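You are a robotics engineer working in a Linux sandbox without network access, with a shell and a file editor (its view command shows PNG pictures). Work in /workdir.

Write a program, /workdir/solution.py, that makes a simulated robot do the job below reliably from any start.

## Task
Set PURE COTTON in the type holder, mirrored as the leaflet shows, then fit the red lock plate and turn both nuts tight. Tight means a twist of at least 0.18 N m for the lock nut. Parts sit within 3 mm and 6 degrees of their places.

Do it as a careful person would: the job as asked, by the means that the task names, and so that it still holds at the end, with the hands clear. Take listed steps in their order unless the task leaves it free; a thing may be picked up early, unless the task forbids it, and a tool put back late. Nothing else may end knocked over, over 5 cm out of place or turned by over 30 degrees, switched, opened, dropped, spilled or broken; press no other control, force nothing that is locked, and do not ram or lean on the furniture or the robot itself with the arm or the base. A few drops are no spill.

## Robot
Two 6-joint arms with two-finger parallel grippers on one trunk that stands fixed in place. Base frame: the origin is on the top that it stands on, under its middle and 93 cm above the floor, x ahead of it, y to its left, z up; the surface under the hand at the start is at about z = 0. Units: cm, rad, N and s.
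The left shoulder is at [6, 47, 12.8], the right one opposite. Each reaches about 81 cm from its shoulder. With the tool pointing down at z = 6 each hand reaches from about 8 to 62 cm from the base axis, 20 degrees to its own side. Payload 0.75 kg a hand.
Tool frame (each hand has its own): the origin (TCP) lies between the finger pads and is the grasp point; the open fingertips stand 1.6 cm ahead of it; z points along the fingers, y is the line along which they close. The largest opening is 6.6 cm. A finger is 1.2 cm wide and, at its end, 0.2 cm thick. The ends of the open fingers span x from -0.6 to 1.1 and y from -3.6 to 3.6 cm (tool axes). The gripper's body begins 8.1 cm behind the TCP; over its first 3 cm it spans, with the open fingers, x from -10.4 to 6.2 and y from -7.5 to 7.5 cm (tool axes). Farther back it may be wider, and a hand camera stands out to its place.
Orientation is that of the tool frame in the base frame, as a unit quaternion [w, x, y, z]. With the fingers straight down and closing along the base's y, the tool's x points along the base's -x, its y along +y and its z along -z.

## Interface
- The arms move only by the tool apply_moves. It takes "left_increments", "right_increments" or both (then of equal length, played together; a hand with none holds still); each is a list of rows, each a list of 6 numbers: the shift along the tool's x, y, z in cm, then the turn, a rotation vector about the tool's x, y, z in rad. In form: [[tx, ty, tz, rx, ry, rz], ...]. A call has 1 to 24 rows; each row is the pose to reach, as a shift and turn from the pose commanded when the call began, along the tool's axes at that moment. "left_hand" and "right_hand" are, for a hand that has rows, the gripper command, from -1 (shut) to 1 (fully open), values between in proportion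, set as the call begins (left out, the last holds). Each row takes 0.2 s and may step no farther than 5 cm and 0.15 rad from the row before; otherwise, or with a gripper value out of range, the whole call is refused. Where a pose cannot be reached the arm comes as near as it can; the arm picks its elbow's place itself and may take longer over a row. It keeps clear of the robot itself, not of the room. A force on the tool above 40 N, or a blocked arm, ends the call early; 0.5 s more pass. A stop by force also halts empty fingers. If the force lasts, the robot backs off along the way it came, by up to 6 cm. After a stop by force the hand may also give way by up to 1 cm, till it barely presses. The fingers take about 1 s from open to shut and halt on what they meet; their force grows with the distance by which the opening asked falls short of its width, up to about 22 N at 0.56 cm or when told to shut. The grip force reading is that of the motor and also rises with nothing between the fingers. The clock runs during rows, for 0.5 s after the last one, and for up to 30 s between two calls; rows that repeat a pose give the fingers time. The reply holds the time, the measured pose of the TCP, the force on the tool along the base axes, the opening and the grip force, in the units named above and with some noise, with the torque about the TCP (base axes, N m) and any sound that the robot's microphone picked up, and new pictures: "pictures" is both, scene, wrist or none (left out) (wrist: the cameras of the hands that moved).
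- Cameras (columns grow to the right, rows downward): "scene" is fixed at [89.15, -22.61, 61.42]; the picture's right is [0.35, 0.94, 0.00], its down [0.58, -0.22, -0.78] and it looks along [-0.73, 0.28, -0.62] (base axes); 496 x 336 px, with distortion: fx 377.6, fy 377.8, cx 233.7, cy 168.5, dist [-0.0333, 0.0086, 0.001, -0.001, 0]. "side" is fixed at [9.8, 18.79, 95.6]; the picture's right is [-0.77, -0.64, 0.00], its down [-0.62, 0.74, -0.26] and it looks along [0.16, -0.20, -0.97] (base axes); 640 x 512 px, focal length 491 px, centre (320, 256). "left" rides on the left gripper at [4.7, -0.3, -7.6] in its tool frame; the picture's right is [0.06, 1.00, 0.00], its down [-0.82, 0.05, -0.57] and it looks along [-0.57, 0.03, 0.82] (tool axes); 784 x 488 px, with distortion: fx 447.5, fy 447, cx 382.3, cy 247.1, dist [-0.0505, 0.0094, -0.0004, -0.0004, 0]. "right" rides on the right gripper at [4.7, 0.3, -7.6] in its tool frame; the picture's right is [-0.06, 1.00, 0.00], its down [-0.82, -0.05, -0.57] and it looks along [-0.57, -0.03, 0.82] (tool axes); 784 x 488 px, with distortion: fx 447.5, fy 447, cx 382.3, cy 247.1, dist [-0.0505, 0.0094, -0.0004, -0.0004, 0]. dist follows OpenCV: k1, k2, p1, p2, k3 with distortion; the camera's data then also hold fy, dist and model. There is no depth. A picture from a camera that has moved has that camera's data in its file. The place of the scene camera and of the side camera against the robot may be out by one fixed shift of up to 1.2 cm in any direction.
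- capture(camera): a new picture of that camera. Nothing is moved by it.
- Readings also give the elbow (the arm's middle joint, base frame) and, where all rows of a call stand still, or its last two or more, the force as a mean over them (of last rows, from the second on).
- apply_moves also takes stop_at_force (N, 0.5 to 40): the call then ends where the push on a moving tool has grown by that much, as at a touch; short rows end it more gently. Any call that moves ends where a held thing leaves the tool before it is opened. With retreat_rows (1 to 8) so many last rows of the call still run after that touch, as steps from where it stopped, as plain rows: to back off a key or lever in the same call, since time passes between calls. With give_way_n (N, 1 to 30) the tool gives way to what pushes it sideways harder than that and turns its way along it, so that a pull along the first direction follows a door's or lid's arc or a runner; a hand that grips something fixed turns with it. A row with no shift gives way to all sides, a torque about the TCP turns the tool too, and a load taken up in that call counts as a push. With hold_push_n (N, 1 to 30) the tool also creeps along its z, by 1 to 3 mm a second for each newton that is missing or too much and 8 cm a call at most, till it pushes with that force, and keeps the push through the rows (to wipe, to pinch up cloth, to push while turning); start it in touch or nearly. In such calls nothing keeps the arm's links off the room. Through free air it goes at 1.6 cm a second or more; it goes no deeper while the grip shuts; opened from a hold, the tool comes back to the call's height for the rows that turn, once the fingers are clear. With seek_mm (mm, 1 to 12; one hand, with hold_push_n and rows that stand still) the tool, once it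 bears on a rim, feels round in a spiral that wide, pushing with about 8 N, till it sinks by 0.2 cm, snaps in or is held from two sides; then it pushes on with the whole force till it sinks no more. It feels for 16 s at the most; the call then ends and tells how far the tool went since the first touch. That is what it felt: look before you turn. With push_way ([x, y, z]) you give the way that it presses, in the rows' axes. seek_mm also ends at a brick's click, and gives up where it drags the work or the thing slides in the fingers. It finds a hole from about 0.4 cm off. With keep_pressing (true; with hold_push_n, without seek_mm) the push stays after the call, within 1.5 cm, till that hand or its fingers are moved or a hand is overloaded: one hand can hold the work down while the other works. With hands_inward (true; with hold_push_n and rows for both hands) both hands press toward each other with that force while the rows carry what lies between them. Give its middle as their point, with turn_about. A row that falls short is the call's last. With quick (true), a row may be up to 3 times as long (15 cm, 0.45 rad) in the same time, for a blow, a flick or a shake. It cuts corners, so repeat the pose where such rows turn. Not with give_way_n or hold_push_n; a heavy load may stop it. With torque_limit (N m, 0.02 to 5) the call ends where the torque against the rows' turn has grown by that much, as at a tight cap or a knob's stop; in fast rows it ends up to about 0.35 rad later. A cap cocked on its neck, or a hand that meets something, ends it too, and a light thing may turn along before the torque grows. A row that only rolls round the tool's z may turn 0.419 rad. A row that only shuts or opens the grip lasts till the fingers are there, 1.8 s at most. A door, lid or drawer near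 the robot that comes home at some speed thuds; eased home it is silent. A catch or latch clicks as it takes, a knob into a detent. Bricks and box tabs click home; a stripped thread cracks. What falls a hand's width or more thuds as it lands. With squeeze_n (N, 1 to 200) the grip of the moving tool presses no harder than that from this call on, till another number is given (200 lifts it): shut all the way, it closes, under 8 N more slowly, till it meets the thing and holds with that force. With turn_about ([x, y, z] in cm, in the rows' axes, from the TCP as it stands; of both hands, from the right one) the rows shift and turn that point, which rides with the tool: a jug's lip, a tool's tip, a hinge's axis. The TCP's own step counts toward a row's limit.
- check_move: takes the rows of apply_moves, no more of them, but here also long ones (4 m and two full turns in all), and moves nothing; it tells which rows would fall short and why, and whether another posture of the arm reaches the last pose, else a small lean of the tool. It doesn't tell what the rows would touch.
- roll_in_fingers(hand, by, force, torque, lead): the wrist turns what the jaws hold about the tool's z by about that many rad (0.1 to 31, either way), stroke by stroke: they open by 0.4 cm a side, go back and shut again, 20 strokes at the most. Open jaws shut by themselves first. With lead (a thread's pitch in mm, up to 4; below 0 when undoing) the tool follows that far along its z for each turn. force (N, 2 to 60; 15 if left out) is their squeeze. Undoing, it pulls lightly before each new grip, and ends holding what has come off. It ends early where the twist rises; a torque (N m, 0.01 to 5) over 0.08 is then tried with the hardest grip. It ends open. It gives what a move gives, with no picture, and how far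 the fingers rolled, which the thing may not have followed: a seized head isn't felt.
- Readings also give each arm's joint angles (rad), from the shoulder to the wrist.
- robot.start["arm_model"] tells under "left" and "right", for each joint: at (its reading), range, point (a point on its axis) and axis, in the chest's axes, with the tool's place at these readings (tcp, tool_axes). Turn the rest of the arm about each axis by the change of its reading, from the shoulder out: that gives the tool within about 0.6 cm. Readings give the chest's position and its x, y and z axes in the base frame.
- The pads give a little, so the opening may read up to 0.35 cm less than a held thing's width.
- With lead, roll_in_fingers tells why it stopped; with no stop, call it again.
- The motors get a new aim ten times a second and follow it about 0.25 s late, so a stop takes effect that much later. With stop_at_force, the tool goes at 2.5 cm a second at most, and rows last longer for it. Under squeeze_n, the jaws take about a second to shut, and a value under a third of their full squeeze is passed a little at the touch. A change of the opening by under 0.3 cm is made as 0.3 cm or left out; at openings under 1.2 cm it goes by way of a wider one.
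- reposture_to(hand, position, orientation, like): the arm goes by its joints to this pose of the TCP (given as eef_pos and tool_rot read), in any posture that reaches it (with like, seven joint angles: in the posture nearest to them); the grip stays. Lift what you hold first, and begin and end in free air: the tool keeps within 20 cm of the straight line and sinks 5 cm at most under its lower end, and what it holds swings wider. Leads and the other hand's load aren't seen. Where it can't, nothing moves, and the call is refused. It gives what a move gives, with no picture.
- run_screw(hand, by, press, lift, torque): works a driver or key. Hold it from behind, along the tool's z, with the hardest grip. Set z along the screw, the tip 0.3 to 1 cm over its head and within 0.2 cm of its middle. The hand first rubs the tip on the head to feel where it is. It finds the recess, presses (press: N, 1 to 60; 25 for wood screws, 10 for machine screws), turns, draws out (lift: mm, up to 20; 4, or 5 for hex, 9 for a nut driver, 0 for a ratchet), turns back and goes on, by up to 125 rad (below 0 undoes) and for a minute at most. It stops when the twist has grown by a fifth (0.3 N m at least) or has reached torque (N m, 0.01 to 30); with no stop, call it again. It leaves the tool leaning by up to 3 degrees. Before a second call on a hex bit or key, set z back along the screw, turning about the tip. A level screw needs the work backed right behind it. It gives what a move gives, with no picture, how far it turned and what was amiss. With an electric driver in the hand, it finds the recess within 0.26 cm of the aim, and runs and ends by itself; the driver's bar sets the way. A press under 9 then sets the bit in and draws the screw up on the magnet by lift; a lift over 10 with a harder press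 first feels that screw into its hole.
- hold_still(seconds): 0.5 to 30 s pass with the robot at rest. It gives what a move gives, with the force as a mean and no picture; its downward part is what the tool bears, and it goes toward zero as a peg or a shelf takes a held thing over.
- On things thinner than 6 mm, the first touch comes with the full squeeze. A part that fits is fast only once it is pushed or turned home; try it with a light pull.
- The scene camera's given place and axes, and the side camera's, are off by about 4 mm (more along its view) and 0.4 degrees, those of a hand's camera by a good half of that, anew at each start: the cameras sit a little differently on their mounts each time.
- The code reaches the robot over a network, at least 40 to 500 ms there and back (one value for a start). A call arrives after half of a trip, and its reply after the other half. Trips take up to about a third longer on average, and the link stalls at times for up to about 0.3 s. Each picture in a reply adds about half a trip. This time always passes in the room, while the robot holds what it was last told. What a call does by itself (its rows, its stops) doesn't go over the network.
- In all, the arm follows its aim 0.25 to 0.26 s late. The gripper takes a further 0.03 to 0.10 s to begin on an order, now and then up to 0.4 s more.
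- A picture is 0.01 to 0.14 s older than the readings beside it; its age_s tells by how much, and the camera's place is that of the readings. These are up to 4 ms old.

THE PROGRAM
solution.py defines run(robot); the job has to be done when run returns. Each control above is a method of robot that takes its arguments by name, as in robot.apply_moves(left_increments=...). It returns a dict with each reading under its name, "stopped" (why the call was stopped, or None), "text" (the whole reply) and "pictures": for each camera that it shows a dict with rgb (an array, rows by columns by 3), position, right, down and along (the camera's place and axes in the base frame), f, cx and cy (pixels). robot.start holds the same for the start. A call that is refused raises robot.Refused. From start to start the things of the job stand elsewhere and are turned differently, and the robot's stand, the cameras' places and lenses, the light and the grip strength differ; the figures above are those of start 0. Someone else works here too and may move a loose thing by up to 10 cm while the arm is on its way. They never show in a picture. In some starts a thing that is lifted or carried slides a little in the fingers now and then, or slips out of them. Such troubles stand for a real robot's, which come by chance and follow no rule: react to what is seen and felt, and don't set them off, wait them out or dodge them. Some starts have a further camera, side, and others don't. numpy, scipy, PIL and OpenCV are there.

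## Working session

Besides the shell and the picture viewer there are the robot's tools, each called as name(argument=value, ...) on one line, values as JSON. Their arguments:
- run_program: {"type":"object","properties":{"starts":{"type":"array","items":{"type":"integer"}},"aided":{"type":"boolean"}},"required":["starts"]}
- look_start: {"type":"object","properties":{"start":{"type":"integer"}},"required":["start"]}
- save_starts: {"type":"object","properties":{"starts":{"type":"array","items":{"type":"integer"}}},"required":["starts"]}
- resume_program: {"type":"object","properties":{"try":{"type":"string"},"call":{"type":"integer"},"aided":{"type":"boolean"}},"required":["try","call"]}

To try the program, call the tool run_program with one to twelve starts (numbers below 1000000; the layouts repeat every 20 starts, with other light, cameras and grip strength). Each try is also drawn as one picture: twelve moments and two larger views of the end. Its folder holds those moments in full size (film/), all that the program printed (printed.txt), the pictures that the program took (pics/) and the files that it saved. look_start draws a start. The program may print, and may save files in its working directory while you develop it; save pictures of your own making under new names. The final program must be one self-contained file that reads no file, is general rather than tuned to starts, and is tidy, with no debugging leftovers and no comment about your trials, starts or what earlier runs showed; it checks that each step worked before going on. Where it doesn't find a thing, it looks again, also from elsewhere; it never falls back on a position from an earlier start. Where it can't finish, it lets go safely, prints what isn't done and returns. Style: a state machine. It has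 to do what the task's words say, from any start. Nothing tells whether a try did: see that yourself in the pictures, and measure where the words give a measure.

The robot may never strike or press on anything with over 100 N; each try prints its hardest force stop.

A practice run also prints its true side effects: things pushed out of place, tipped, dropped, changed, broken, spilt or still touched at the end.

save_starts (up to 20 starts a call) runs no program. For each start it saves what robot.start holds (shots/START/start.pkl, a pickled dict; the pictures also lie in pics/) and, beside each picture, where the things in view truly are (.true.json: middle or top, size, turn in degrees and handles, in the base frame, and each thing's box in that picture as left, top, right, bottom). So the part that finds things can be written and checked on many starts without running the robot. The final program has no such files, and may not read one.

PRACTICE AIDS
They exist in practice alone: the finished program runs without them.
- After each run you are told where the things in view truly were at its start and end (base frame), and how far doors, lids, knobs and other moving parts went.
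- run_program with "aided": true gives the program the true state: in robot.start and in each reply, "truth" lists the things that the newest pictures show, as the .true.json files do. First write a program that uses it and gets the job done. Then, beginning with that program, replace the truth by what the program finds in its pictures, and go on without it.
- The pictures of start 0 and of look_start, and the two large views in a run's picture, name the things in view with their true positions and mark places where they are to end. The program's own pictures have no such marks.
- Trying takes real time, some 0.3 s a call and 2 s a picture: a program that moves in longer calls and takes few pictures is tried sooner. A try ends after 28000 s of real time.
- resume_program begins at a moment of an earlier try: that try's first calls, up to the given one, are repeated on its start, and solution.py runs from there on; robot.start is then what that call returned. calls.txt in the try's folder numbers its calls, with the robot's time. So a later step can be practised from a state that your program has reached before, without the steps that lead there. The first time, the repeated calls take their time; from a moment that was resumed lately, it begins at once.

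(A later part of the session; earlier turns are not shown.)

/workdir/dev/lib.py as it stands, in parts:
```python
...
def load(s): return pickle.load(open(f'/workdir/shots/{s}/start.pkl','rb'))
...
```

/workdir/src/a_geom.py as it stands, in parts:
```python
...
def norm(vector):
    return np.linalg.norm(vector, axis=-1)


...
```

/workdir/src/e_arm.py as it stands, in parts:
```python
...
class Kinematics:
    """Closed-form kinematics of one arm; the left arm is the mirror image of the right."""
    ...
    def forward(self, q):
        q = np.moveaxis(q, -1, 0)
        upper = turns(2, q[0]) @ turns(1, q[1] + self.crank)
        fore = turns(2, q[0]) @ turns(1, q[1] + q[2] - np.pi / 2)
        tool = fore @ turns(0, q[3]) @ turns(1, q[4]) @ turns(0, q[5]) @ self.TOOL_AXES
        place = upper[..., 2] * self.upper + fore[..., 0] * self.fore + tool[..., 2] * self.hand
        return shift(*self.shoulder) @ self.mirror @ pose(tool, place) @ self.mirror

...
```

```bash
cd /workdir && cat dev/x1.py && cat runs/017_start10/printed.txt | cut -c1-200 | head -120
```

```text
def run(robot):
    LOG['cpu'] = 0; LOG['job'] = j = Job(robot); j.prepare(); a = j.arm
    np.set_printoptions(formatter={'float': lambda x: '%6.1f' % x})
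    j.travel(pose(DOWN, (32, -8, 12)), drop=2)
    def show(tag):
        q = a.kinematics.inverse(a.read_pose())[0]
        print(tag.ljust(10), '%6.1f' % now(), 'cmd', (a.joints - q0) * 1000, 'q', (q - q0) * 1000, 'e', (q - a.joints) * 1000, 'lag mm', (a.read_pose() - a.command)[:3, 3] * 10, 'F', np.array(a.read('contact_force')))
    q0 = a.joints; show('start')
    def step(dq, rows=1): a.play([a.kinematics.forward(a.joints + np.array(dq) / 1000)] * rows)
    for i in range(4): step(np.zeros(6)); show('still')
    for i in range(3): j.link.call('hold_still', seconds=1); show('hold')
    for k, size in ((2, 8), (1, 8), (4, 8), (0, 5)):
        for sign in (1, -1, -1, 1):
            for i in range(6): step(np.eye(6)[k] * sign * size); show(f'j{k} {sign}')
        for i in range(3): step(np.zeros(6)); show('still')
    for sign in (-1, 1, -1):
        for i in range(10): a.play([shift(0, 0, 0.3 * sign) @ a.command]); show(f'z {sign}')
start         5.7 cmd [   0.0    0.0    0.0    0.0    0.0    0.0] q [  -2.6   -6.4   -8.8   -1.1    2.4   -6.4] e [  -2.6   -6.4   -8.8   -1.1    2.4   -6.4] lag mm [   2.2    0.7    5.6] F [   2.3   
still         6.7 cmd [   0.0    0.0    0.0   -0.0    0.0    0.0] q [  -2.1   -5.5   -9.2   -2.2    3.6   -5.7] e [  -2.1   -5.5   -9.2   -2.2    3.6   -5.7] lag mm [   2.1    0.6    5.3] F [   1.5   
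still         7.6 cmd [   0.0   -0.0    0.0   -0.0    0.0    0.0] q [  -2.3   -6.3   -6.3   -2.2    1.5   -5.8] e [  -2.3   -6.3   -6.3   -2.2    1.5   -5.8] lag mm [   2.0    0.3    4.8] F [   0.3   
still         8.6 cmd [   0.0    0.0    0.0   -0.0    0.0    0.0] q [  -2.2   -6.6   -4.8   -2.2    0.3   -5.8] e [  -2.2   -6.6   -4.8   -2.2    0.3   -5.8] lag mm [   1.9    0.2    4.5] F [   0.1   
still         9.5 cmd [   0.0   -0.0    0.0   -0.0    0.0    0.0] q [  -2.7   -5.9   -5.5   -0.5    1.4   -6.6] e [  -2.7   -5.9   -5.5   -0.5    1.4   -6.6] lag mm [   1.8    0.2    4.4] F [   1.3   
hold         11.2 cmd [   0.0   -0.0    0.0   -0.0    0.0    0.0] q [  -2.7   -6.1   -3.8   -0.5   -0.0   -6.6] e [  -2.7   -6.1   -3.8   -0.5   -0.0   -6.6] lag mm [   1.7    0.1    4.0] F [  -0.5   
hold         12.9 cmd [   0.0   -0.0    0.0   -0.0    0.0    0.0] q [  -2.7   -6.6   -1.6   -0.5   -1.7   -6.6] e [  -2.7   -6.6   -1.6   -0.5   -1.7   -6.6] lag mm [   1.6   -0.1    3.6] F [  -0.4   
hold         14.6 cmd [   0.0   -0.0    0.0   -0.0    0.0    0.0] q [  -2.8   -4.6   -3.5    0.0    0.9   -6.8] e [  -2.8   -4.6   -3.5    0.0    0.9   -6.8] lag mm [   1.5   -0.1    3.2] F [  -0.2   
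j2 1         15.6 cmd [   0.0   -0.0    8.0   -0.0    0.0    0.0] q [  -1.7   -4.3   -3.0   -2.2    3.4   -5.3] e [  -1.7   -4.3  -11.0   -2.2    3.4   -5.3] lag mm [   2.3    1.1    5.2] F [  -0.1   
j2 1         16.5 cmd [   0.0   -0.0   16.0    0.0    0.0    0.0] q [  -1.7   -4.1    3.9   -3.4    5.2   -5.1] e [  -1.7   -4.1  -12.1   -3.4    5.2   -5.1] lag mm [   2.4    1.0    5.5] F [   2.0   
j2 1         17.4 cmd [   0.0   -0.0   24.0    0.0    0.0    0.0] q [  -2.0   -4.9   16.1   -1.7    2.2   -3.6] e [  -2.0   -4.9   -7.9   -1.7    2.2   -3.6] lag mm [   2.0    0.7    4.6] F [   1.9   
j2 1         18.3 cmd [   0.0    0.0   32.0   -0.0    0.0    0.0] q [  -0.8   -3.2   17.2   -3.4    5.4   -2.1] e [  -0.8   -3.2  -14.8   -3.4    5.4   -2.1] lag mm [   2.5    1.8    5.8] F [   2.0   
j2 1         19.3 cmd [   0.0   -0.0   40.0   -0.0   -0.0    0.0] q [  -0.1   -5.0   32.1   -2.8    2.3    0.5] e [  -0.1   -5.0   -7.9   -2.8    2.3    0.5] lag mm [   1.5    1.1    4.6] F [   4.0   
j2 1         20.2 cmd [   0.0    0.0   48.0    0.0   -0.0    0.0] q [  -0.0   -3.7   34.5   -3.4    2.9    0.7] e [  -0.0   -3.7  -13.5   -3.4    2.9    0.7] lag mm [   2.3    2.2    5.5] F [   1.9   
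j2 -1        21.2 cmd [   0.0   -0.0   40.0    0.0   -0.0    0.0] q [  -0.0   -2.2   33.1   -4.0    7.4    0.8] e [  -0.0   -2.2   -6.9   -4.0    7.4    0.8] lag mm [   0.9   -0.1    3.1] F [  -2.7   
j2 -1        22.1 cmd [   0.0   -0.0   32.0    0.0   -0.0    0.0] q [   0.4   -1.9   32.5   -3.9    7.7    3.2] e [   0.4   -1.9    0.5   -3.9    7.7    3.2] lag mm [  -0.4   -1.7    0.8] F [  -5.4   
j2 -1        23.1 cmd [   0.0   -0.0   24.0   -0.0   -0.0    0.0] q [   0.1   -2.4   29.4   -3.4    6.8    0.8] e [   0.1   -2.4    5.4   -3.4    6.8    0.8] lag mm [  -1.0   -2.7   -0.4] F [  -6.6  -
j2 -1        24.0 cmd [   0.0   -0.0   16.0   -0.0   -0.0    0.0] q [  -0.1   -3.8   24.6   -4.0    3.0    0.7] e [  -0.1   -3.8    8.6   -4.0    3.0    0.7] lag mm [  -0.9   -2.8   -0.7] F [  -7.5  -
j2 -1        24.9 cmd [   0.0   -0.0    8.0   -0.0   -0.0    0.0] q [  -0.2   -1.9   14.7   -2.2    5.0    2.2] e [  -0.2   -1.9    6.7   -2.2    5.0    2.2] lag mm [  -1.0   -2.6   -1.1] F [  -6.3   
j2 -1        25.8 cmd [   0.0   -0.0    0.0   -0.0   -0.0    0.0] q [   0.3   -2.1    7.2   -2.2    5.5    2.8] e [   0.3   -2.1    7.2   -2.2    5.5    2.8] lag mm [  -1.4   -2.6   -1.1] F [  -6.6  -
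j2 -1        26.8 cmd [   0.0   -0.0   -8.0   -0.0   -0.0    0.0] q [   1.7   -1.9   -1.4   -3.9    5.5    6.4] e [   1.7   -1.9    6.6   -3.9    5.5    6.4] lag mm [  -1.5   -2.3   -1.1] F [  -6.9  -
j2 -1        27.7 cmd [   0.0   -0.0  -16.0   -0.0   -0.0    0.0] q [   1.0   -1.7   -8.8   -2.8    3.9    5.6] e [   1.0   -1.7    7.2   -2.8    3.9    5.6] lag mm [  -1.4   -2.2   -1.3] F [  -6.4  -
j2 -1        28.6 cmd [   0.0   -0.0  -24.0    0.0   -0.0    0.0] q [   2.3   -0.9  -18.3   -4.0    6.9    7.0] e [   2.3   -0.9    5.7   -4.0    6.9    7.0] lag mm [  -1.8   -2.2   -1.3] F [  -6.1  -
j2 -1        29.5 cmd [   0.0   -0.0  -32.0    0.0   -0.0    0.0] q [   1.8   -2.2  -24.0   -3.5    2.5    6.4] e [   1.8   -2.2    8.0   -3.5    2.5    6.4] lag mm [  -1.5   -2.0   -1.3] F [  -7.0  -
j2 -1        30.4 cmd [   0.0   -0.0  -40.0   -0.0   -0.0    0.0] q [   2.1   -0.9  -33.5   -4.6    5.1    6.9] e [   2.1   -0.9    6.5   -4.6    5.1    6.9] lag mm [  -1.5   -2.1   -1.6] F [  -5.5   
j2 -1        31.4 cmd [   0.0   -0.0  -48.0   -0.0   -0.0    0.0] q [   3.2    0.4  -40.6   -4.1    6.4    7.9] e [   3.2    0.4    7.4   -4.1    6.4    7.9] lag mm [  -2.3   -2.2   -2.5] F [  -6.3   
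j2 1         32.3 cmd [   0.0   -0.0  -40.0    0.0   -0.0    0.0] q [   2.3   -0.4  -39.5   -3.4    1.7    1.0] e [   2.3   -0.4    0.5   -3.4    1.7    1.0] lag mm [  -0.6   -0.1    0.0] F [   1.6   
j2 1         33.4 cmd [   0.0   -0.0  -32.0    0.0   -0.0    0.0] q [   2.2   -0.2  -29.8   -2.3   -2.7    0.7] e [   2.2   -0.2    2.2   -2.3   -2.7    0.7] lag mm [  -0.5    0.3   -0.5] F [   2.5   
j2 1         34.3 cmd [   0.0   -0.0  -24.0   -0.0   -0.0    0.0] q [   3.2   -1.6  -27.0   -4.6   -0.8    2.0] e [   3.2   -1.6   -3.0   -4.6   -0.8    2.0] lag mm [  -0.0    1.1    1.7] F [   1.8   
j2 1         35.3 cmd [   0.0   -0.0  -16.0   -0.0   -0.0    0.0] q [   2.4   -1.1  -20.5   -4.6   -0.6    1.2] e [   2.4   -1.1   -4.5   -4.6   -0.6    1.2] lag mm [   0.5    1.2    1.9] F [   4.4   
j2 1         36.2 cmd [   0.0   -0.0   -8.0    0.0   -0.0    0.0] q [   2.0    1.0  -15.1   -2.3    3.0    0.4] e [   2.0    1.0   -7.1   -2.3    3.0    0.4] lag mm [   0.3    1.3    1.6] F [   1.4   
j2 1         37.1 cmd [   0.0   -0.0    0.0    0.0   -0.0    0.0] q [   2.9   -0.8   -3.7   -2.3    0.7    1.3] e [   2.9   -0.8   -3.7   -2.3    0.7    1.3] lag mm [  -0.3    1.2    1.5] F [   2.9   
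still        38.0 cmd [   0.0   -0.0    0.0    0.0   -0.0    0.0] q [   3.0   -1.3   -2.7   -5.1    0.7    2.0] e [   3.0   -1.3   -2.7   -5.1    0.7    2.0] lag mm [   0.0    0.7    1.4] F [   0.3   
still        38.9 cmd [   0.0   -0.0    0.0    0.0   -0.0    0.0] q [   3.1   -1.4   -2.2   -5.1    0.3    2.1] e [   3.1   -1.4   -2.2   -5.1    0.3    2.1] lag mm [  -0.1    0.7    1.3] F [   0.1   
still        39.9 cmd [   0.0   -0.0    0.0    0.0   -0.0    0.0] q [   3.0   -2.3   -0.0   -5.1   -1.0    2.0] e [   3.0   -2.3   -0.0   -5.1   -1.0    2.0] lag mm [  -0.2    0.4    1.1] F [   0.0   
j1 1         40.9 cmd [   0.0    8.0    0.0    0.0   -0.0    0.0] q [   2.8   -0.9   -2.4   -1.7    2.1    1.1] e [   2.8   -8.9   -2.4   -1.7    2.1    1.1] lag mm [  -0.7    0.8    4.8] F [  -2.9   
j1 1         41.8 cmd [   0.0   16.0    0.0    0.0   -0.0    0.0] q [   1.9    7.9   -3.1   -2.3    5.7    0.3] e [   1.9   -8.1   -3.1   -2.3    5.7    0.3] lag mm [  -0.5    0.1    4.7] F [  -5.1   
j1 1         42.8 cmd [   0.0   24.0    0.0    0.0   -0.0    0.0] q [   1.8   10.6    0.7   -2.3   -0.8    0.2] e [   1.8  -13.4    0.7   -2.3   -0.8    0.2] lag mm [  -0.2    0.4    6.0] F [  -0.8   
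j1 1         43.8 cmd [   0.0   32.0    0.0    0.0   -0.0    0.0] q [   3.0   18.2    0.4   -4.5    2.6    1.9] e [   3.0  -13.8    0.4   -4.5    2.6    1.9] lag mm [  -0.6    0.0    6.4] F [  -1.1   
j1 1         44.7 cmd [   0.0   40.0    0.0    0.0   -0.0    0.0] q [   2.1   26.8    1.3   -2.8    1.3    0.7] e [   2.1  -13.2    1.3   -2.8    1.3    0.7] lag mm [  -0.5   -0.0    5.8] F [  -2.3   
j1 1         45.6 cmd [   0.0   48.0    0.0    0.0   -0.0    0.0] q [   1.8   36.3    0.1   -2.2    3.0    0.2] e [   1.8  -11.7    0.1   -2.2    3.0    0.2] lag mm [  -0.5   -0.0    5.5] F [  -2.5   
j1 -1        46.5 cmd [   0.0   40.0    0.0    0.0   -0.0    0.0] q [   1.9   36.4    1.0   -2.2    2.0    2.4] e [   1.9   -3.6    1.0   -2.2    2.0    2.4] lag mm [  -0.7   -0.2    1.4] F [   2.3   
j1 -1        47.4 cmd [   0.0   32.0    0.0    0.0   -0.0    0.0] q [   1.9   36.9    0.5   -1.7    4.7    0.2] e [   1.9    4.9    0.5   -1.7    4.7    0.2] lag mm [  -1.1   -0.7   -2.4] F [   1.7   
j1 -1        48.3 cmd [   0.0   24.0    0.0    0.0   -0.0    0.0] q [   1.7   37.1    0.2   -1.7    4.8    0.1] e [   1.7   13.1    0.2   -1.7    4.8    0.1] lag mm [  -1.1   -0.8   -6.2] F [   1.5   
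j1 -1        49.3 cmd [   0.0   16.0    0.0    0.0   -0.0    0.0] q [   1.9   35.4    1.9   -3.3    3.7    2.6] e [   1.9   19.4    1.9   -3.3    3.7    2.6] lag mm [  -1.1   -1.2   -9.6] F [   8.1   
j1 -1        50.2 cmd [   0.0    8.0    0.0    0.0   -0.0    0.0] q [   2.4   31.8    0.4   -4.5    3.3    1.4] e [   2.4   23.8    0.4   -4.5    3.3    1.4] lag mm [  -0.9   -0.8  -11.3] F [   8.0   
j1 -1        51.2 cmd [   0.0   -0.0    0.0    0.0   -0.0    0.0] q [   1.8   27.8    1.4   -3.4    4.6    0.5] e [   1.8   27.8    1.4   -3.4    4.6    0.5] lag mm [  -1.1   -1.3  -13.4] F [   2.2   
j1 -1        52.1 cmd [   0.0   -8.0    0.0    0.0   -0.0    0.0] q [   2.1   16.7    3.1   -3.9    4.1    0.9] e [   2.1   24.7    3.1   -3.9    4.1    0.9] lag mm [  -1.2   -1.4  -12.4] F [   3.6   
j1 -1        53.0 cmd [   0.0  -16.0    0.0    0.0   -0.0    0.0] q [   2.7    9.5    1.9   -3.9    5.2    1.4] e [   2.7   25.5    1.9   -3.9    5.2    1.4] lag mm [  -1.3   -1.2  -12.5] F [   1.5   
j1 -1        54.0 cmd [   0.0  -24.0    0.0    0.0   -0.0    0.0] q [   2.3    3.9    0.6   -2.2    6.0    0.8] e [   2.3   27.9    0.6   -2.2    6.0    0.8] lag mm [  -1.3   -0.8  -13.2] F [   1.2   
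j1 -1        54.9 cmd [   0.0  -32.0    0.0    0.0   -0.0    0.0] q [   2.1   -6.5   -0.2   -2.8    7.2    2.6] e [   2.1   25.5   -0.2   -2.8    7.2    2.6] lag mm [  -1.1   -0.9  -11.9] F [   3.5   
j1 -1        55.8 cmd [   0.0  -40.0    0.0    0.0   -0.0    0.0] q [   2.4  -16.1    0.4   -3.4    6.3    3.1] e [   2.4   23.9    0.4   -3.4    6.3    3.1] lag mm [  -1.1   -0.8  -11.3] F [   5.5   
j1 -1        56.8 cmd [   0.0  -48.0    0.0    0.0   -0.0    0.0] q [   2.4  -22.6    0.2   -1.7    6.9    2.7] e [   2.4   25.4    0.2   -1.7    6.9    2.7] lag mm [  -1.3   -0.6  -12.0] F [   3.9   
j1 1         57.7 cmd [   0.0  -40.0    0.0    0.0   -0.0    0.0] q [   1.9  -24.6    2.8   -2.9    0.7    2.4] e [   1.9   15.4    2.8   -2.9    0.7    2.4] lag mm [  -0.7   -0.5   -8.0] F [   6.0   
j1 1         58.6 cmd [   0.0  -32.0    0.0    0.0   -0.0    0.0] q [   1.9  -24.8    2.3   -2.9    1.4    2.4] e [   1.9    7.2    2.3   -2.9    1.4    2.4] lag mm [  -0.7   -0.5   -4.1] F [   1.0   
j1 1         59.5 cmd [   0.0  -24.0    0.0    0.0   -0.0    0.0] q [   2.0  -25.0    2.4   -2.9    1.5    2.6] e [   2.0   -1.0    2.4   -2.9    1.5    2.6] lag mm [  -0.8   -0.5   -0.2] F [  -1.9   
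j1 1         60.6 cmd [   0.0  -16.0    0.0    0.0   -0.0    0.0] q [   1.9  -24.4    3.5   -2.9   -0.2    2.4] e [   1.9   -8.4    3.5   -2.9   -0.2    2.4] lag mm [  -0.7   -0.6    2.9] F [  -1.6   
j1 1         61.5 cmd [   0.0   -8.0    0.0    0.0   -0.0    0.0] q [   1.7  -24.2    3.5   -4.0    1.3    2.4] e [   1.7  -16.2    3.5   -4.0    1.3    2.4] lag mm [  -0.6   -0.9    6.6] F [  -0.3   
j1 1         62.4 cmd [   0.0    0.0    0.0    0.0   -0.0    0.0] q [   1.7  -14.4    2.2   -3.4    2.8    2.4] e [   1.7  -14.4    2.2   -3.4    2.8    2.4] lag mm [  -0.7   -0.8    6.1] F [  -0.1   
still        63.3 cmd [   0.0    0.0    0.0    0.0   -0.0    0.0] q [   1.7  -14.3    2.7   -3.4    2.2    2.4] e [   1.7  -14.3    2.7   -3.4    2.2    2.4] lag mm [  -0.7   -0.8    5.9] F [  -0.3   
still        64.3 cmd [   0.0    0.0    0.0    0.0   -0.0    0.0] q [   1.6  -14.4    3.8   -3.4    1.1    2.3] e [   1.6  -14.4    3.8   -3.4    1.1    2.3] lag mm [  -0.7   -0.9    5.6] F [  -0.3   
still        65.2 cmd [   0.0    0.0    0.0    0.0   -0.0    0.0] q [   2.1  -13.9    5.9   -4.5    0.3    3.0] e [   2.1  -13.9    5.9   -4.5    0.3    3.0] lag mm [  -0.9   -1.2    4.8] F [  -3.7   
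j4 1         66.3 cmd [   0.0    0.0    0.0    0.0    8.0    0.0] q [   1.8   -7.2    4.3   -3.9   12.3    2.5] e [   1.8   -7.2    4.3   -3.9    4.3    2.5] lag mm [  -1.1   -1.6    2.1] F [  -3.4   
j4 1         67.2 cmd [   0.0    0.0    0.0    0.0   16.0    0.0] q [   0.8   -5.9    1.6    0.0   18.7    0.8] e [   0.8   -5.9    1.6    0.0    2.7    0.8] lag mm [  -0.8   -0.5    2.3] F [  -5.2   
j4 1         68.2 cmd [   0.0    0.0    0.0    0.0   24.0    0.0] q [   1.0   -7.2    4.4   -2.2   20.5    1.4] e [   1.0   -7.2    4.4   -2.2   -3.5    1.4] lag mm [  -0.2   -0.3    2.0] F [  -1.6   
j4 1         69.1 cmd [   0.0    0.0    0.0    0.0   32.0    0.0] q [   0.9   -6.5    4.1   -2.8   24.6    1.5] e [   0.9   -6.5    4.1   -2.8   -7.4    1.5] lag mm [   0.3    0.3    1.8] F [   1.7   
j4 1         70.0 cmd [   0.0    0.0    0.0    0.0   40.0    0.0] q [   0.8   -6.5    3.6   -2.8   39.5    1.3] e [   0.8   -6.5    3.6   -2.8   -0.5    1.3] lag mm [  -0.3   -0.8    1.9] F [  -1.6   
j4 1         71.0 cmd [   0.0    0.0    0.0    0.0   48.0    0.0] q [   0.6   -6.2    3.6   -4.5   45.2    1.4] e [   0.6   -6.2    3.6   -4.5   -2.8    1.4] lag mm [   0.3   -0.6    1.8] F [  -2.1   
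j4 -1        72.0 cmd [   0.0    0.0    0.0    0.0   40.0    0.0] q [   1.1   -6.3    3.8   -4.4   45.2    1.8] e [   1.1   -6.3    3.8   -4.4    5.2    1.8] lag mm [  -0.8   -1.9    1.8] F [  -2.3   
j4 -1        72.9 cmd [   0.0    0.0    0.0    0.0   32.0    0.0] q [   0.4   -4.7    1.3   -2.2   42.9    0.8] e [   0.4   -4.7    1.3   -2.2   10.9    0.8] lag mm [  -1.2   -2.2    1.9] F [  -2.5   
j4 -1        73.8 cmd [   0.0    0.0    0.0    0.0   24.0    0.0] q [   1.1   -5.5    2.5   -2.8   32.3    1.6] e [   1.1   -5.5    2.5   -2.8    8.3    1.6] lag mm [  -1.2   -1.9    1.8] F [  -2.3   
j4 -1        74.8 cmd [   0.0    0.0    0.0    0.0   16.0    0.0] q [   1.4   -4.7    2.2   -4.5   23.6    2.2] e [   1.4   -4.7    2.2   -4.5    7.6    2.2] lag mm [  -0.9   -1.8    1.6] F [   0.9   
j4 -1        75.7 cmd [   0.0    0.0    0.0    0.0    8.0    0.0] q [   0.4   -4.4    2.0   -1.7   15.7    0.7] e [   0.4   -4.4    2.0   -1.7    7.7    0.7] lag mm [  -1.0   -1.8    1.5] F [   0.9   
j4 -1        76.6 cmd [   0.0    0.0    0.0    0.0   -0.0    0.0] q [   0.9   -5.8    4.1   -2.8    9.4    1.4] e [   0.9   -5.8    4.1   -2.8    9.4    1.4] lag mm [  -1.5   -2.5    1.5] F [  -2.2   
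j4 -1        77.5 cmd [   0.0    0.0    0.0    0.0   -8.0    0.0] q [   1.3   -5.5    3.3   -3.4   -0.0    2.0] e [   1.3   -5.5    3.3   -3.4    8.0    2.0] lag mm [  -1.3   -2.0    1.6] F [  -1.5   
j4 -1        78.4 cmd [   0.0    0.0    0.0    0.0  -16.0    0.0] q [   0.3   -4.8    2.2   -1.7   -5.7    0.6] e [   0.3   -4.8    2.2   -1.7   10.3    0.6] lag mm [  -1.3   -2.3    1.6] F [  -2.7   
j4 -1        79.4 cmd [   0.0    0.0    0.0    0.0  -24.0    0.0] q [   1.5   -5.4    4.3   -4.0  -18.3    2.3] e [   1.5   -5.4    4.3   -4.0    5.7    2.3] lag mm [  -1.2   -1.9    1.2] F [   0.4   
j4 -1        80.3 cmd [   0.0    0.0    0.0    0.0  -32.0    0.0] q [   1.1   -4.5    3.0   -4.0  -25.1    1.9] e [   1.1   -4.5    3.0   -4.0    6.9    1.9] lag mm [  -0.9   -1.9    1.2] F [   1.6   
j4 -1        81.2 cmd [   0.0    0.0    0.0    0.0  -40.0    0.0] q [   1.5   -4.5    3.4   -3.5  -30.0    2.3] e [   1.5   -4.5    3.4   -3.5   10.0    2.3] lag mm [  -1.6   -2.3    1.0] F [  -2.6   
j4 -1        82.2 cmd [   0.0    0.0    0.0    0.0  -48.0    0.0] q [   0.7   -4.8    3.9   -2.4  -46.3    3.2] e [   0.7   -4.8    3.9   -2.4    1.7    3.2] lag mm [  -0.6   -1.2    1.1] F [   3.0   
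j4 1         83.1 cmd [   0.0    0.0    0.0    0.0  -40.0    0.0] q [   0.7   -4.4    5.0   -0.1  -43.8    2.7] e [   0.7   -4.4    5.0   -0.1   -3.8    2.7] lag mm [  -0.5   -0.2    0.6] F [   2.6   
j4 1         84.0 cmd [   0.0    0.0    0.0    0.0  -32.0    0.0] q [   1.4   -5.0    6.8   -1.8  -38.9    1.7] e [   1.4   -5.0    6.8   -1.8   -6.9    1.7] lag mm [  -0.4   -0.1    0.4] F [  -1.1   
j4 1         84.9 cmd [   0.0    0.0    0.0    0.0  -24.0    0.0] q [   1.0   -4.7    6.1   -2.9  -29.6    1.6] e [   1.0   -4.7    6.1   -2.9   -5.6    1.6] lag mm [  -0.2   -0.4    0.4] F [   0.4   
j4 1         85.8 cmd [   0.0    0.0    0.0    0.0  -16.0    0.0] q [   0.8   -4.0    5.2   -4.6  -23.4    1.7] e [   0.8   -4.0    5.2   -4.6   -7.4    1.7] lag mm [   0.5   -0.2    0.4] F [   0.6   
j4 1         86.8 cmd [   0.0    0.0    0.0    0.0   -8.0    0.0] q [   0.2   -4.1    5.9   -1.1  -14.5    0.4] e [   0.2   -4.1    5.9   -1.1   -6.5    0.4] lag mm [   0.0   -0.2    0.2] F [  -1.3   
j4 1         87.7 cmd [   0.0    0.0    0.0    0.0   -0.0    0.0] q [   0.8   -3.9    5.5   -0.6   -4.4    0.9] e [   0.8   -3.9    5.5   -0.6   -4.4    0.9] lag mm [  -0.5   -0.3    0.2] F [  -3.7   
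still        88.7 cmd [   0.0    0.0    0.0    0.0   -0.0    0.0] q [   0.6   -3.7    5.2   -0.6   -4.3    0.7] e [   0.6   -3.7    5.2   -0.6   -4.3    0.7] lag mm [  -0.4   -0.3    0.2] F [  -3.6   
still        89.6 cmd [   0.0    0.0    0.0    0.0   -0.0    0.0] q [   0.6   -3.8    5.0   -0.6   -4.0    0.7] e [   0.6   -3.8    5.0   -0.6   -4.0    0.7] lag mm [  -0.4   -0.3    0.3] F [  -3.4   
still        90.5 cmd [   0.0    0.0    0.0    0.0   -0.0    0.0] q [   0.6   -3.8    5.0   -0.6   -4.0    2.7] e [   0.6   -3.8    5.0   -0.6   -4.0    2.7] lag mm [  -0.4   -0.3    0.3] F [  -3.4   
j0 1         91.5 cmd [   5.0    0.0    0.0    0.0   -0.0    0.0] q [   5.0   -4.4    5.9   -5.1   -4.9    2.0] e [  -0.0   -4.4    5.9   -5.1   -4.9    2.0] lag mm [   0.6   -1.0    0.3] F [  -1.8   
j0 1         92.4 cmd [  10.0    0.0    0.0    0.0   -0.0    0.0] q [  10.1   -3.5    5.0   -4.5   -1.9    5.0] e [   0.1   -3.5    5.0   -4.5   -1.9    5.0] lag mm [   0.2   -1.2    0.2] F [  -3.7   
j0 1         93.3 cmd [  15.0    0.0    0.0    0.0   -0.0    0.0] q [  14.5   -3.7    4.6   -4.5   -1.4    3.4] e [  -0.5   -3.7    4.6   -4.5   -1.4    3.4] lag mm [   0.5   -1.4    0.4] F [  -2.8   
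j0 1         94.3 cmd [  20.0    0.0    0.0    0.0   -0.0    0.0] q [  17.4   -2.6    3.1   -2.8    0.1    2.0] e [  -2.6   -2.6    3.1   -2.8    0.1    2.0] lag mm [   1.0   -1.6    0.3] F [  -1.9   
j0 1         95.2 cmd [  25.0    0.0    0.0    0.0   -0.0    0.0] q [  23.5   -2.7    3.3   -2.8    0.0    2.0] e [  -1.5   -2.7    3.3   -2.8    0.0    2.0] lag mm [   0.6   -1.4    0.3] F [  -1.9   
j0 1         96.2 cmd [  30.0    0.0    0.0    0.0   -0.0    0.0] q [  28.6   -4.0    4.6   -2.8   -0.1    3.2] e [  -1.4   -4.0    4.6   -2.8   -0.1    3.2] lag mm [   0.4   -1.6    0.5] F [  -3.9   
j0 -1        97.1 cmd [  25.0    0.0    0.0    0.0   -0.0    0.0] q [  28.9   -3.9    4.5   -2.8    0.0   -0.5] e [   3.9   -3.9    4.5   -2.8    0.0   -0.5] lag mm [  -1.7   -0.3    0.5] F [  -2.7   
j0 -1        98.0 cmd [  20.0    0.0    0.0    0.0   -0.0    0.0] q [  25.0   -3.6    4.0   -2.8    0.2   -0.5] e [   5.0   -3.6    4.0   -2.8    0.2   -0.5] lag mm [  -2.1    0.1    0.5] F [  -0.5   
j0 -1        99.0 cmd [  15.0    0.0    0.0    0.0   -0.0    0.0] q [  19.3   -2.4    2.9   -1.1    1.2   -2.5] e [   4.3   -2.4    2.9   -1.1    1.2   -2.5] lag mm [  -2.0    0.1    0.3] F [  -0.8   
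j0 -1        99.9 cmd [  10.0    0.0    0.0    0.0   -0.0    0.0] q [  13.6   -3.2    3.8   -1.1    1.1   -2.1] e [   3.6   -3.2    3.8   -1.1    1.1   -2.1] lag mm [  -1.9   -0.2    0.4] F [   0.7   
j0 -1       100.8 cmd [   5.0    0.0    0.0    0.0   -0.0    0.0] q [   9.2   -2.7    3.0   -1.1    1.4   -0.5] e [   4.2   -2.7    3.0   -1.1    1.4   -0.5] lag mm [  -2.0    0.1    0.4] F [  -1.2   
j0 -1       101.7 cmd [   0.0    0.0    0.0    0.0   -0.0    0.0] q [   3.2   -2.4    3.1   -1.1    0.9   -0.6] e [   3.2   -2.4    3.1   -1.1    0.9   -0.6] lag mm [  -1.6   -0.1    0.2] F [   0.7   
j0 -1       102.7 cmd [  -5.0    0.0    0.0    0.0   -0.0    0.0] q [   2.0   -2.4    2.5   -5.1    3.8    1.0] e [   7.0   -2.4    2.5   -5.1    3.8    1.0] lag mm [  -2.6    0.1    0.4] F [  -2.8   
j0 -1       103.6 cmd [ -10.0    0.0    0.0    0.0   -0.0    0.0] q [  -5.6   -2.1    2.0   -3.4    5.1    3.0] e [   4.4   -2.1    2.0   -3.4    5.1    3.0] lag mm [  -2.0   -0.5    0.4] F [  -1.1   
j0 -1       104.5 cmd [ -15.0    0.0    0.0    0.0   -0.0    0.0] q [ -10.6   -2.2    1.8   -3.4    5.4    0.1] e [   4.4   -2.2    1.8   -3.4    5.4    0.1] lag mm [  -2.0   -0.5    0.5] F [  -0.3   
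j0 -1       105.5 cmd [ -20.0    0.0    0.0    0.0   -0.0    0.0] q [ -17.0   -2.0    2.2   -1.8    5.9   -0.7] e [   3.0   -2.0    2.2   -1.8    5.9   -0.7] lag mm [  -1.8   -0.8    0.3] F [   0.7   
j0 -1       106.4 cmd [ -25.0    0.0    0.0    0.0   -0.0    0.0] q [ -20.5   -2.3    4.7   -1.1   -0.8   -0.2] e [   4.5   -2.3    4.7   -1.1   -0.8   -0.2] lag mm [  -2.2    0.2   -0.3] F [   5.5   
j0 -1       107.3 cmd [ -30.0    0.0    0.0    0.0   -0.0    0.0] q [ -27.0   -1.2    3.0   -0.6    2.7    1.1] e [   3.0   -1.2    3.0   -0.6    2.7    1.1] lag mm [  -1.8   -0.3   -0.3] F [  -1.8   
j0 1        108.3 cmd [ -25.0    0.0    0.0    0.0   -0.0    0.0] q [ -27.2   -1.5    3.4   -0.6    2.5    1.0] e [  -2.2   -1.5    3.4   -0.6    2.5    1.0] lag mm [   0.1   -1.8   -0.3] F [   0.0   
j0 1        109.5 cmd [ -20.0    0.0    0.0    0.0   -0.0    0.0] q [ -20.1   -3.2    6.2   -2.9    4.8    2.5] e [  -0.1   -3.2    6.2   -2.9    4.8    2.5] lag mm [  -0.9   -2.4   -0.3] F [   0.5   
j0 1        110.4 cmd [ -15.0    0.0    0.0    0.0   -0.0    0.0] q [ -13.4   -3.3    7.3   -3.4    1.0    3.3] e [   1.6   -3.3    7.3   -3.4    1.0    3.3] lag mm [  -1.2   -1.7   -0.6] F [   3.1   
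j0 1        111.3 cmd [ -10.0    0.0    0.0    0.0   -0.0    0.0] q [  -8.4   -2.3    6.7   -5.1   -0.6    4.6] e [   1.6   -2.3    6.7   -5.1   -0.6    4.6] lag mm [  -0.7   -1.5   -0.9] F [   4.5   
j0 1        112.2 cmd [  -5.0    0.0    0.0    0.0   -0.0    0.0] q [  -5.1   -1.1    4.2   -2.8    4.7    3.5] e [  -0.1   -1.1    4.2   -2.8    4.7    3.5] lag mm [  -0.6   -2.0   -0.7] F [  -2.9   
j0 1        113.1 cmd [   0.0    0.0    0.0    0.0   -0.0    0.0] q [   0.8   -1.9    5.8   -1.7    2.2    3.1] e [   0.8   -1.9    5.8   -1.7    2.2    3.1] lag mm [  -1.1   -1.6   -0.8] F [   2.9   
still       114.0 cmd [   0.0    0.0    0.0    0.0   -0.0    0.0] q [   0.9   -2.1    6.4   -1.7    1.8    3.3] e [   0.9   -2.1    6.4   -1.7    1.8    3.3] lag mm [  -1.2   -1.6   -0.9] F [   0.5   
still       115.0 cmd [   0.0    0.0    0.0    0.0   -0.0    0.0] q [   1.2   -2.0    6.2   -1.7    1.9    3.6] e [   1.2   -2.0    6.2   -1.7    1.9    3.6] lag mm [  -1.3   -1.5   -0.9] F [   1.8   
still       115.9 cmd [   0.0    0.0    0.0    0.0   -0.0    0.0] q [   0.8   -3.1    8.1   -0.6   -0.5    2.9] e [   0.8   -3.1    8.1   -0.6   -0.5    2.9] lag mm [  -1.3   -1.5   -0.9] F [   1.2   
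z -1        116.8 cmd [   0.0    2.2    6.8    0.0   -8.9   -0.0] q [   1.8   -3.8    9.1   -2.3   -9.2    4.2] e [   1.8   -6.0    2.3   -2.3   -0.3    4.2] lag mm [  -0.6   -0.2    2.1] F [   3.9   
z -1        117.8 cmd [   0.0    4.4   13.4    0.0  -17.8   -0.0] q [   2.6   -2.8   12.3   -2.9  -16.1    5.2] e [   2.6   -7.2   -1.2   -2.9    1.7    5.2] lag mm [  -0.5    0.4    3.7] F [   3.3   
z -1        118.7 cmd [   0.0    6.7   19.9    0.0  -26.7   -0.0] q [   2.0   -3.0   20.2   -2.9  -23.8    4.6] e [   2.0   -9.8    0.3   -2.9    2.9    4.6] lag mm [  -0.6   -0.2    4.5] F [   3.4   
z -1        119.6 cmd [   0.0    9.2   26.3    0.0  -35.5   -0.0] q [   0.7   -2.8   29.4   -0.0  -33.8    2.7] e [   0.7  -11.9    3.0   -0.0    1.7    2.7] lag mm [  -0.8   -0.6    4.7] F [   2.8   
```

```bash
cd /workdir && cat dev/lib.py dev/exp.py; ls runs runs/016_start10 runs/017_start10
```

```text
import glob,pickle,sys,time
exec(''.join(open(f).read() for f in sorted(glob.glob('/workdir/src/*.py'))))
np.set_printoptions(precision=2,suppress=True,linewidth=170)
def load(s): return pickle.load(open(f'/workdir/shots/{s}/start.pkl','rb'))
def views(run):
    L=pickle.load(open(f'/workdir/runs/{run}/log.pkl','rb'))
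    for tag,c,r in L:
        for h,p in r.get('pictures',{}).items():
            v=View(p); v.tag=tag; v.cmd=c; v.r=r; v.h=h; yield v
def draw(v,cam,bodies,im=None,col=(0,0,255),sc=1):
    if im is None: im=cv2.resize(v.rgb[:,:,::-1],None,fx=sc,fy=sc,interpolation=cv2.INTER_CUBIC)
    for b in bodies:
        for p in visible_edges(v,cam,b,bodies)[1]:
            p=(p+.5)*sc-.5; cv2.circle(im,(int(p[0]*16),int(p[1]*16)),16,col,-1,cv2.LINE_AA,4)
    return im
def sheet(ims,cols,out='a',sc=1):
    ims=[cv2.resize(i,None,fx=sc,fy=sc,interpolation=cv2.INTER_AREA) for i in ims]
    H=max(i.shape[0] for i in ims);W=max(i.shape[1] for i in ims)
    ims=[cv2.copyMakeBorder(i,0,H-i.shape[0],0,W-i.shape[1],0) for i in ims]
    while len(ims)%cols: ims.append(ims[0]*0)
    cv2.imwrite(f'/workdir/view/{out}.png',np.vstack([np.hstack(ims[i:i+cols]) for i in range(0,len(ims),cols)]))
def label(im,t,at=(4,14)):
    im=np.ascontiguousarray(im); cv2.putText(im,str(t),at,0,.5,(0,255,255),1); return im
import sys; sys.path.insert(0,'/workdir/dev')
from lib import *
DOWN=np.diag([-1.,1,-1])
def toolR(yaw=0,pitch=0): return rot(Z*yaw*DEG)@DOWN@rot(Y*pitch*DEG)
class Rec:
    """logs every call"""
    def __init__(s,robot): s._r=robot; s.log=[]; s.start=robot.start; s.Refused=robot.Refused; s.tag=''; s.truth={}; s.note(robot.start)
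    def note(s,r):
        if r.get('truth'): s.last_truth=r['truth']
    def __getattr__(s,n):
        f=getattr(s._r,n)
        def g(**k):
            r=f(**k); s.note(r); s.log.append((s.tag,n,k,{a:b for a,b in r.items() if a!='pictures'})); return r
        return g
class E:
    def __init__(s,robot,cal=None):
        s.robot=Rec(robot); s.link=Link(s.robot); s.cal=Calibration(); s.views=[]
        if cal: s.cal.mean,s.cal.covariance=pickle.load(open(cal,'rb'))
        s.arms={h:Arm(h,s.link,s.cal) for h in('left','right')}
        s.things=robot.start.get('truth')
        if not cal:
            for h,a in s.arms.items(): print('mount',h,a.calibrate_mount(robot.start['pictures'][h]))
            t=s.find('holder')[0]; s.cal.put_holder(flat_pose(*t['centre'][:2],0,t['yaw']*DEG),1.)
    def find(s,n): return [t for t in s.things if n in t['name']]
    def look(s,a,tag=''):
        v=a.look(); v.tag=tag; v.gap=a.gap; v.mount=a.mount(); v.tool=a.tool; v.q=a.read_joints(); v.cmd=a.command; v.readp=a.read_pose()
        s.views.append({k:x for k,x in v.__dict__.items() if k not in('tone','camera_model','_strength')}); s.views[-1]['truth']=s.robot.last_truth
        return v
    def see_holder(s,a,tag='cal',cover=(),v=None):
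        v=v or s.look(a,tag); cal=s.cal
        predict=lambda m: inv(cal.holder(m))@v.camera_model(m)
        sp=cal.spread(predict); b=Body(HOLDER,cal.holder()); d=norm(v.pose[:3,3]-b.pose[:3,3])
        reach=int(np.clip(2.5*v.focal[0]*np.hypot(sp[:2].max()/d,sp[3:5].max()),9,66)); n=int(2.5*sp[5]/(1.5*DEG))
        best=(0,None,None)
        for g in camera_guesses(v,[b],reach,np.arange(-n,n+1)*1.5*DEG,4,cover):
            c,info=fit(v,[b],sp*2,(10,7,5,3,2,2) if reach>25 else (5,3,2,2),g,cover)
            if b.score>best[0]: best=(b.score,c,info)
        ok=best[0]>.6 and cal.update(predict,inv(b.pose)@best[1],best[2],cal.PLAY)
        print(tag,a.side,'reach',reach,n,'score %.2f'%best[0],ok,'miss',pose_to_twist(inv(v.pose)@best[1])*[1,1,1,57,57,57],'holder',cal.mean[24:]*[1,1,57.3])
        s.views[-1]['fitted']=best[1]; s.views[-1]['holder']=b.pose
        return best
    def aim(s,a,p,R,dist,row=110):
        ray=a.mount()[:3,:3]@unit(np.array([0,(row-247)/447,1]))
        return pose(R,np.array(p)-R@(a.mount()[:3,3]+ray*dist))
    def park(s,a): a.move(pose(toolR(0),[24,30 if a.side=='left' else -30,20]))
    def calibrate(s,a):
        H=s.cal.holder()[:3,3]; base=np.degrees(np.arctan2(*(H-a.kinematics.shoulder)[1::-1]))
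        for yaw,pitch,roll,d in((0,10,0,24),(-70,0,12,20),(-140,15,0,22),(-30,25,-15,19),(70,0,-12,19),(140,15,0,22)):
            R=toolR(base+yaw,pitch)@rot(X*roll*DEG); T=s.aim(a,H+Z,R,d)
            if not a.can_reach(T): print('skip',yaw); continue
            a.move(T); s.see_holder(a)
    def save(s):
        pickle.dump(s.views,open('views.pkl','wb')); pickle.dump(s.robot.log,open('calls.pkl','wb')); pickle.dump((s.cal.mean,s.cal.covariance),open('cal.pkl','wb'))
def loadviews(run):
    out=[]
    for d in pickle.load(open(f'/workdir/runs/{run}/views.pkl','rb')):
        v=View.__new__(View); v.__dict__.update(d); v.tone=np.sqrt(v.rgb.astype(np.float32)+12); v._strength=None; out.append(v)
    return out
def rect(v,T,xs,ys,axes=(0,1)):
    g=np.zeros((len(ys),len(xs),3)); g[...,axes[0]]=xs[None]; g[...,axes[1]]=ys[:,None]
    return v.sample(v.rgb,v.project(apply(T,g)))
def truth(s):
    import json
    return json.load(open(f'/workdir/shots/{s%20}/pics/000_scene.true.json'))['things']
def crop(v,c,r,sc): 
    c=np.round(c).astype(int); im=cv2.copyMakeBorder(v.rgb[:,:,::-1],r,r,r,r,0)[c[1]:c[1]+2*r,c[0]:c[0]+2*r]
    return cv2.resize(im,None,fx=sc,fy=sc,interpolation=cv2.INTER_CUBIC)
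def kind(n): return TYPES['diamond'] if 'diamond' in n else TYPES[n[7].upper()] if 'type' in n else PLATE if 'plate' in n else NUT
def grip_pose(flip,pitch,h): return shift(0,0,h+.53*abs(np.sin(pitch*DEG)))@pose(toolR(180*flip,pitch))@shift(*-TIP)
def st(a,tag,target=None,r=None):
    T=a.tool; s=f"{tag} t={a.link.reading['time']:.1f} F={a.read('contact_force')} gap={a.gap} gf={a.read('grip_force')} lag={(a.read_pose()[:3,3]-a.command[:3,3])}"
    if target is not None: s+=f" err={T[:3,3]-target[:3,3]} {rotvec(T[:3,:3]@target[:3,:3].T)/DEG}"
    print(s,a.link.reading.get('stopped') or '')
def refine(v,k,T,spread,reach=24,cover=()):
    b=Body(k.shape,T,spread); best=None
    for g in camera_guesses(v,[b],reach,keep=3,cover=cover):
        M=v.pose@inv(g)@T; bb=Body(k.shape,pose(T[:3,:3],np.r_[M[:2,3],T[2,3]]),spread); fit(v,[bb],None,(6,4,3,2),cover=cover)
        if best is None or bb.score>best.score: best=bb
    return best
def runviews(run):
    import glob
    out=[]
    run=sorted(glob.glob(f'/workdir/runs/{run}'))[0]
    for d in pickle.load(open(f'{run}/views.pkl','rb')):
        v=View.__new__(View); v.d=d; v.K=d['K']; v.focal=np.array([v.K[0,0],v.K[1,1]]); v.rgb=cv2.imdecode(d['jpg'],1); v.size=np.array(v.rgb.shape[1::-1])
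        v.pose=d['pose']; v.clear=np.unpackbits(d['clear'])[:v.rgb.shape[0]*v.rgb.shape[1]].reshape(v.rgb.shape[:2])>0
        v.tone=np.sqrt(v.rgb.astype(np.float32)+12); v._strength=None; v.sort_colours(); out.append(v)
    return out
runs:
002_start1
003_start1
004_start1
005_start13
006_start13
007_start13
008_start13
009_start13
010_start13
011_start13
012_start13
013_start0
013_start17
013_start9
014_start2
015_start2
016_start10
016_start13
017_start10

runs/016_start10:
calls.txt
film
film.png
moves.pkl
pics
printed.txt
solution.py
views.pkl

runs/017_start10:
calls.txt
film
film.png
pics
printed.txt
solution.py
```

```bash
cd /workdir && cat > dev/t35.py <<'E'
from exp import *
M=pickle.load(open('/workdir/runs/016_start10/moves.pkl','rb'))
st=load(10); K={s:Kinematics(s,st) for s in ('left','right')}
np.set_printoptions(formatter={'float':lambda x:'%6.1f'%x})
for side in K:
    k=K[side]; prev=None; rows=[]
    for m in M:
        if m['side']!=side: continue
        if prev is not None and not m['stopped'] and m['state'] not in('run_nut_down','tighten_nut'):
            R=np.vstack([prev['cmd'],m['rows']]); 
            # last direction
            d=np.zeros(6); 
            for j in range(6):
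                x=R[:,j]; i=len(x)-1; s=0
                while i>0:
                    dd=x[i]-x[i-1]
                    if abs(dd)>1e-5:
                        if s==0: s=np.sign(dd)
                        elif np.sign(dd)!=s: break
                    i-=1
                d[j]=x[-1]-x[i]
            q=m['q']; 
            el=k.upper*np.sin(q[1]+k.crank); wr=el+k.fore*np.cos(q[1]+q[2]-np.pi/2)
            T=k.forward(q); tc=norm((T[:3,3]-k.shoulder)[:2])
            rows.append(np.r_[d,(q-m['cmd']),q-prev['q'],el,wr,tc,len(m['rows']),abs(R[-2]-R[-3]) if len(R)>2 else np.zeros(6)])
        prev=m
    A=np.array(rows); print(side,len(A))
    for j,thr in enumerate((.012,.05,.03,.02,.03,.02)):
        for s in (1,-1):
            for slow in (0,1):
                g=(s*A[:,j]>thr)&((A[:,22+j]<.02)==slow)
                if g.sum()<4: continue
                e=A[g,6+j]*1000; x=A[g,19] if j==1 else A[g,19]-A[g,18]
                c=np.polyfit(x-x.mean(),e,1)
                print(j,s,'slow' if slow else 'fast',g.sum(),np.percentile(e,[5,25,50,75,95]),'x %.0f slope %.2f res %.1f'%(x.mean(),c[0],np.std(e-np.polyval(c,x-x.mean()))))
E
cd dev && python3 t35.py
```

```text
left 165
0 1 fast 7 [  -3.0   -0.2    2.8    3.1    4.6] x 29 slope -0.34 res 2.8
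0 1 slow 14 [  -3.6   -2.5   -1.9   -0.3    2.5] x 29 slope -1.42 res 1.5
0 -1 fast 10 [ -18.0  -12.0   -7.0    2.0    4.7] x 30 slope -70.66 res 8.1
0 -1 slow 7 [   2.8    4.2    5.4    5.8    6.3] x 28 slope -0.04 res 1.3
1 1 fast 6 [ -16.2  -12.1   -9.8   -4.5   10.2] x 51 slope 0.63 res 9.1
1 1 slow 10 [ -14.1  -11.2   -6.6   -1.7    4.4] x 53 slope 1.66 res 4.0
1 -1 fast 15 [  -1.1    2.5   18.4   23.8   34.0] x 35 slope 0.99 res 3.9
2 1 fast 29 [ -21.0  -14.4   -8.7   -4.8    3.3] x 29 slope 0.53 res 7.7
2 1 slow 20 [ -13.2  -11.3   -8.8   -3.2   -0.0] x 29 slope 0.21 res 4.6
2 -1 fast 15 [  -6.0    0.5    5.2   10.0   16.5] x 30 slope -3.23 res 7.1
2 -1 slow 7 [ -30.2   -7.7    5.6    6.7   11.0] x 28 slope -7.25 res 11.0
3 1 fast 6 [ -16.0  -12.9   -8.8   -4.8   -4.5] x 29 slope -1.58 res 4.3
3 1 slow 10 [ -11.0   -8.5   -4.4    5.5   12.3] x 29 slope 3.61 res 7.4
3 -1 fast 6 [  -8.2   -6.6   -4.6    1.4    7.1] x 29 slope 0.07 res 6.0
3 -1 slow 9 [  -5.2   -3.1    0.4    1.4   13.8] x 29 slope 3.05 res 5.8
4 1 fast 21 [  -9.0   -5.7   -3.3    0.7    6.2] x 29 slope 0.88 res 4.5
4 1 slow 5 [  -9.2   -6.3   -3.3    0.5    2.6] x 30 slope -19.39 res 3.7
4 -1 fast 27 [   0.5    3.5    5.7    8.0   12.6] x 29 slope 0.13 res 3.8
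4 -1 slow 17 [  -1.4    0.3    5.1    6.8   14.5] x 28 slope 1.31 res 5.2
5 1 fast 9 [ -21.9  -17.2   -8.1    4.3   11.5] x 29 slope -4.60 res 10.0
5 1 slow 12 [  -3.9   -2.5   -1.5    0.4    4.6] x 29 slope -0.25 res 3.1
5 -1 fast 11 [ -11.6    2.3    7.6   10.0   11.6] x 30 slope -2.51 res 8.1
5 -1 slow 10 [  -6.9    2.2    4.5    7.9   14.0] x 29 slope -3.86 res 5.8
right 268
0 1 fast 13 [  -4.7   -2.4   -0.7    0.8    3.8] x 29 slope -0.04 res 2.7
0 1 slow 29 [  -4.5   -1.8   -0.1    0.3    1.7] x 29 slope -0.02 res 1.8
0 -1 fast 18 [ -13.7   -2.2    2.5    3.6    4.3] x 30 slope -3.05 res 5.6
0 -1 slow 22 [  -1.0    1.4    3.8    5.3    6.3] x 29 slope 1.16 res 2.3
1 1 fast 17 [ -13.8   -9.1   -6.7   -5.0   -1.8] x 48 slope 0.17 res 3.7
1 1 slow 24 [ -13.1  -10.2   -7.6   -4.8   -0.2] x 49 slope 0.43 res 3.4
1 -1 fast 32 [   5.3   13.0   21.0   26.2   31.8] x 37 slope 0.73 res 4.8
1 -1 slow 6 [  20.9   23.4   26.4   30.9   34.6] x 47 slope 1.34 res 1.1
2 1 fast 41 [ -19.5  -12.2   -7.9   -4.5    0.4] x 29 slope -0.24 res 6.5
2 1 slow 45 [ -14.4  -10.1   -8.3   -6.2   -3.3] x 28 slope -0.86 res 4.3
2 -1 fast 41 [  -3.0    4.5   10.8   13.9   20.9] x 29 slope -2.01 res 7.3
2 -1 slow 9 [  -1.0    0.2    9.1   12.1   13.7] x 29 slope -3.97 res 4.0
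3 1 fast 13 [  -8.8   -7.9   -5.0   -4.4   -1.8] x 29 slope -0.23 res 2.6
3 1 slow 14 [  -8.6   -7.0   -1.9    5.9    9.6] x 29 slope 1.37 res 6.7
3 -1 fast 14 [ -10.7   -1.7    1.0    8.1    9.3] x 29 slope 0.25 res 6.7
3 -1 slow 16 [  -8.9   -2.8    1.9    4.3   11.5] x 29 slope 0.95 res 6.1
4 1 fast 40 [ -12.1   -7.6   -3.5   -0.8    6.4] x 29 slope 1.55 res 5.3
4 1 slow 10 [ -12.3   -9.1   -6.6   -4.5    1.4] x 30 slope 0.35 res 4.7
4 -1 fast 56 [  -1.4    4.3    7.2   10.4   13.6] x 29 slope -0.03 res 4.6
4 -1 slow 27 [  -2.0    2.8    5.7    9.5   12.5] x 28 slope 1.67 res 4.8
5 1 fast 20 [ -21.8  -10.2   -5.0   -0.5    5.1] x 29 slope -1.25 res 10.0
5 1 slow 12 [ -10.1   -6.2   -2.7    0.4    3.1] x 29 slope 0.02 res 4.8
5 -1 fast 24 [ -10.6   -1.6    2.1    5.4    7.1] x 29 slope -0.92 res 5.3
5 -1 slow 21 [ -10.1   -8.3   -2.5    3.1    7.1] x 29 slope 2.85 res 5.7
```

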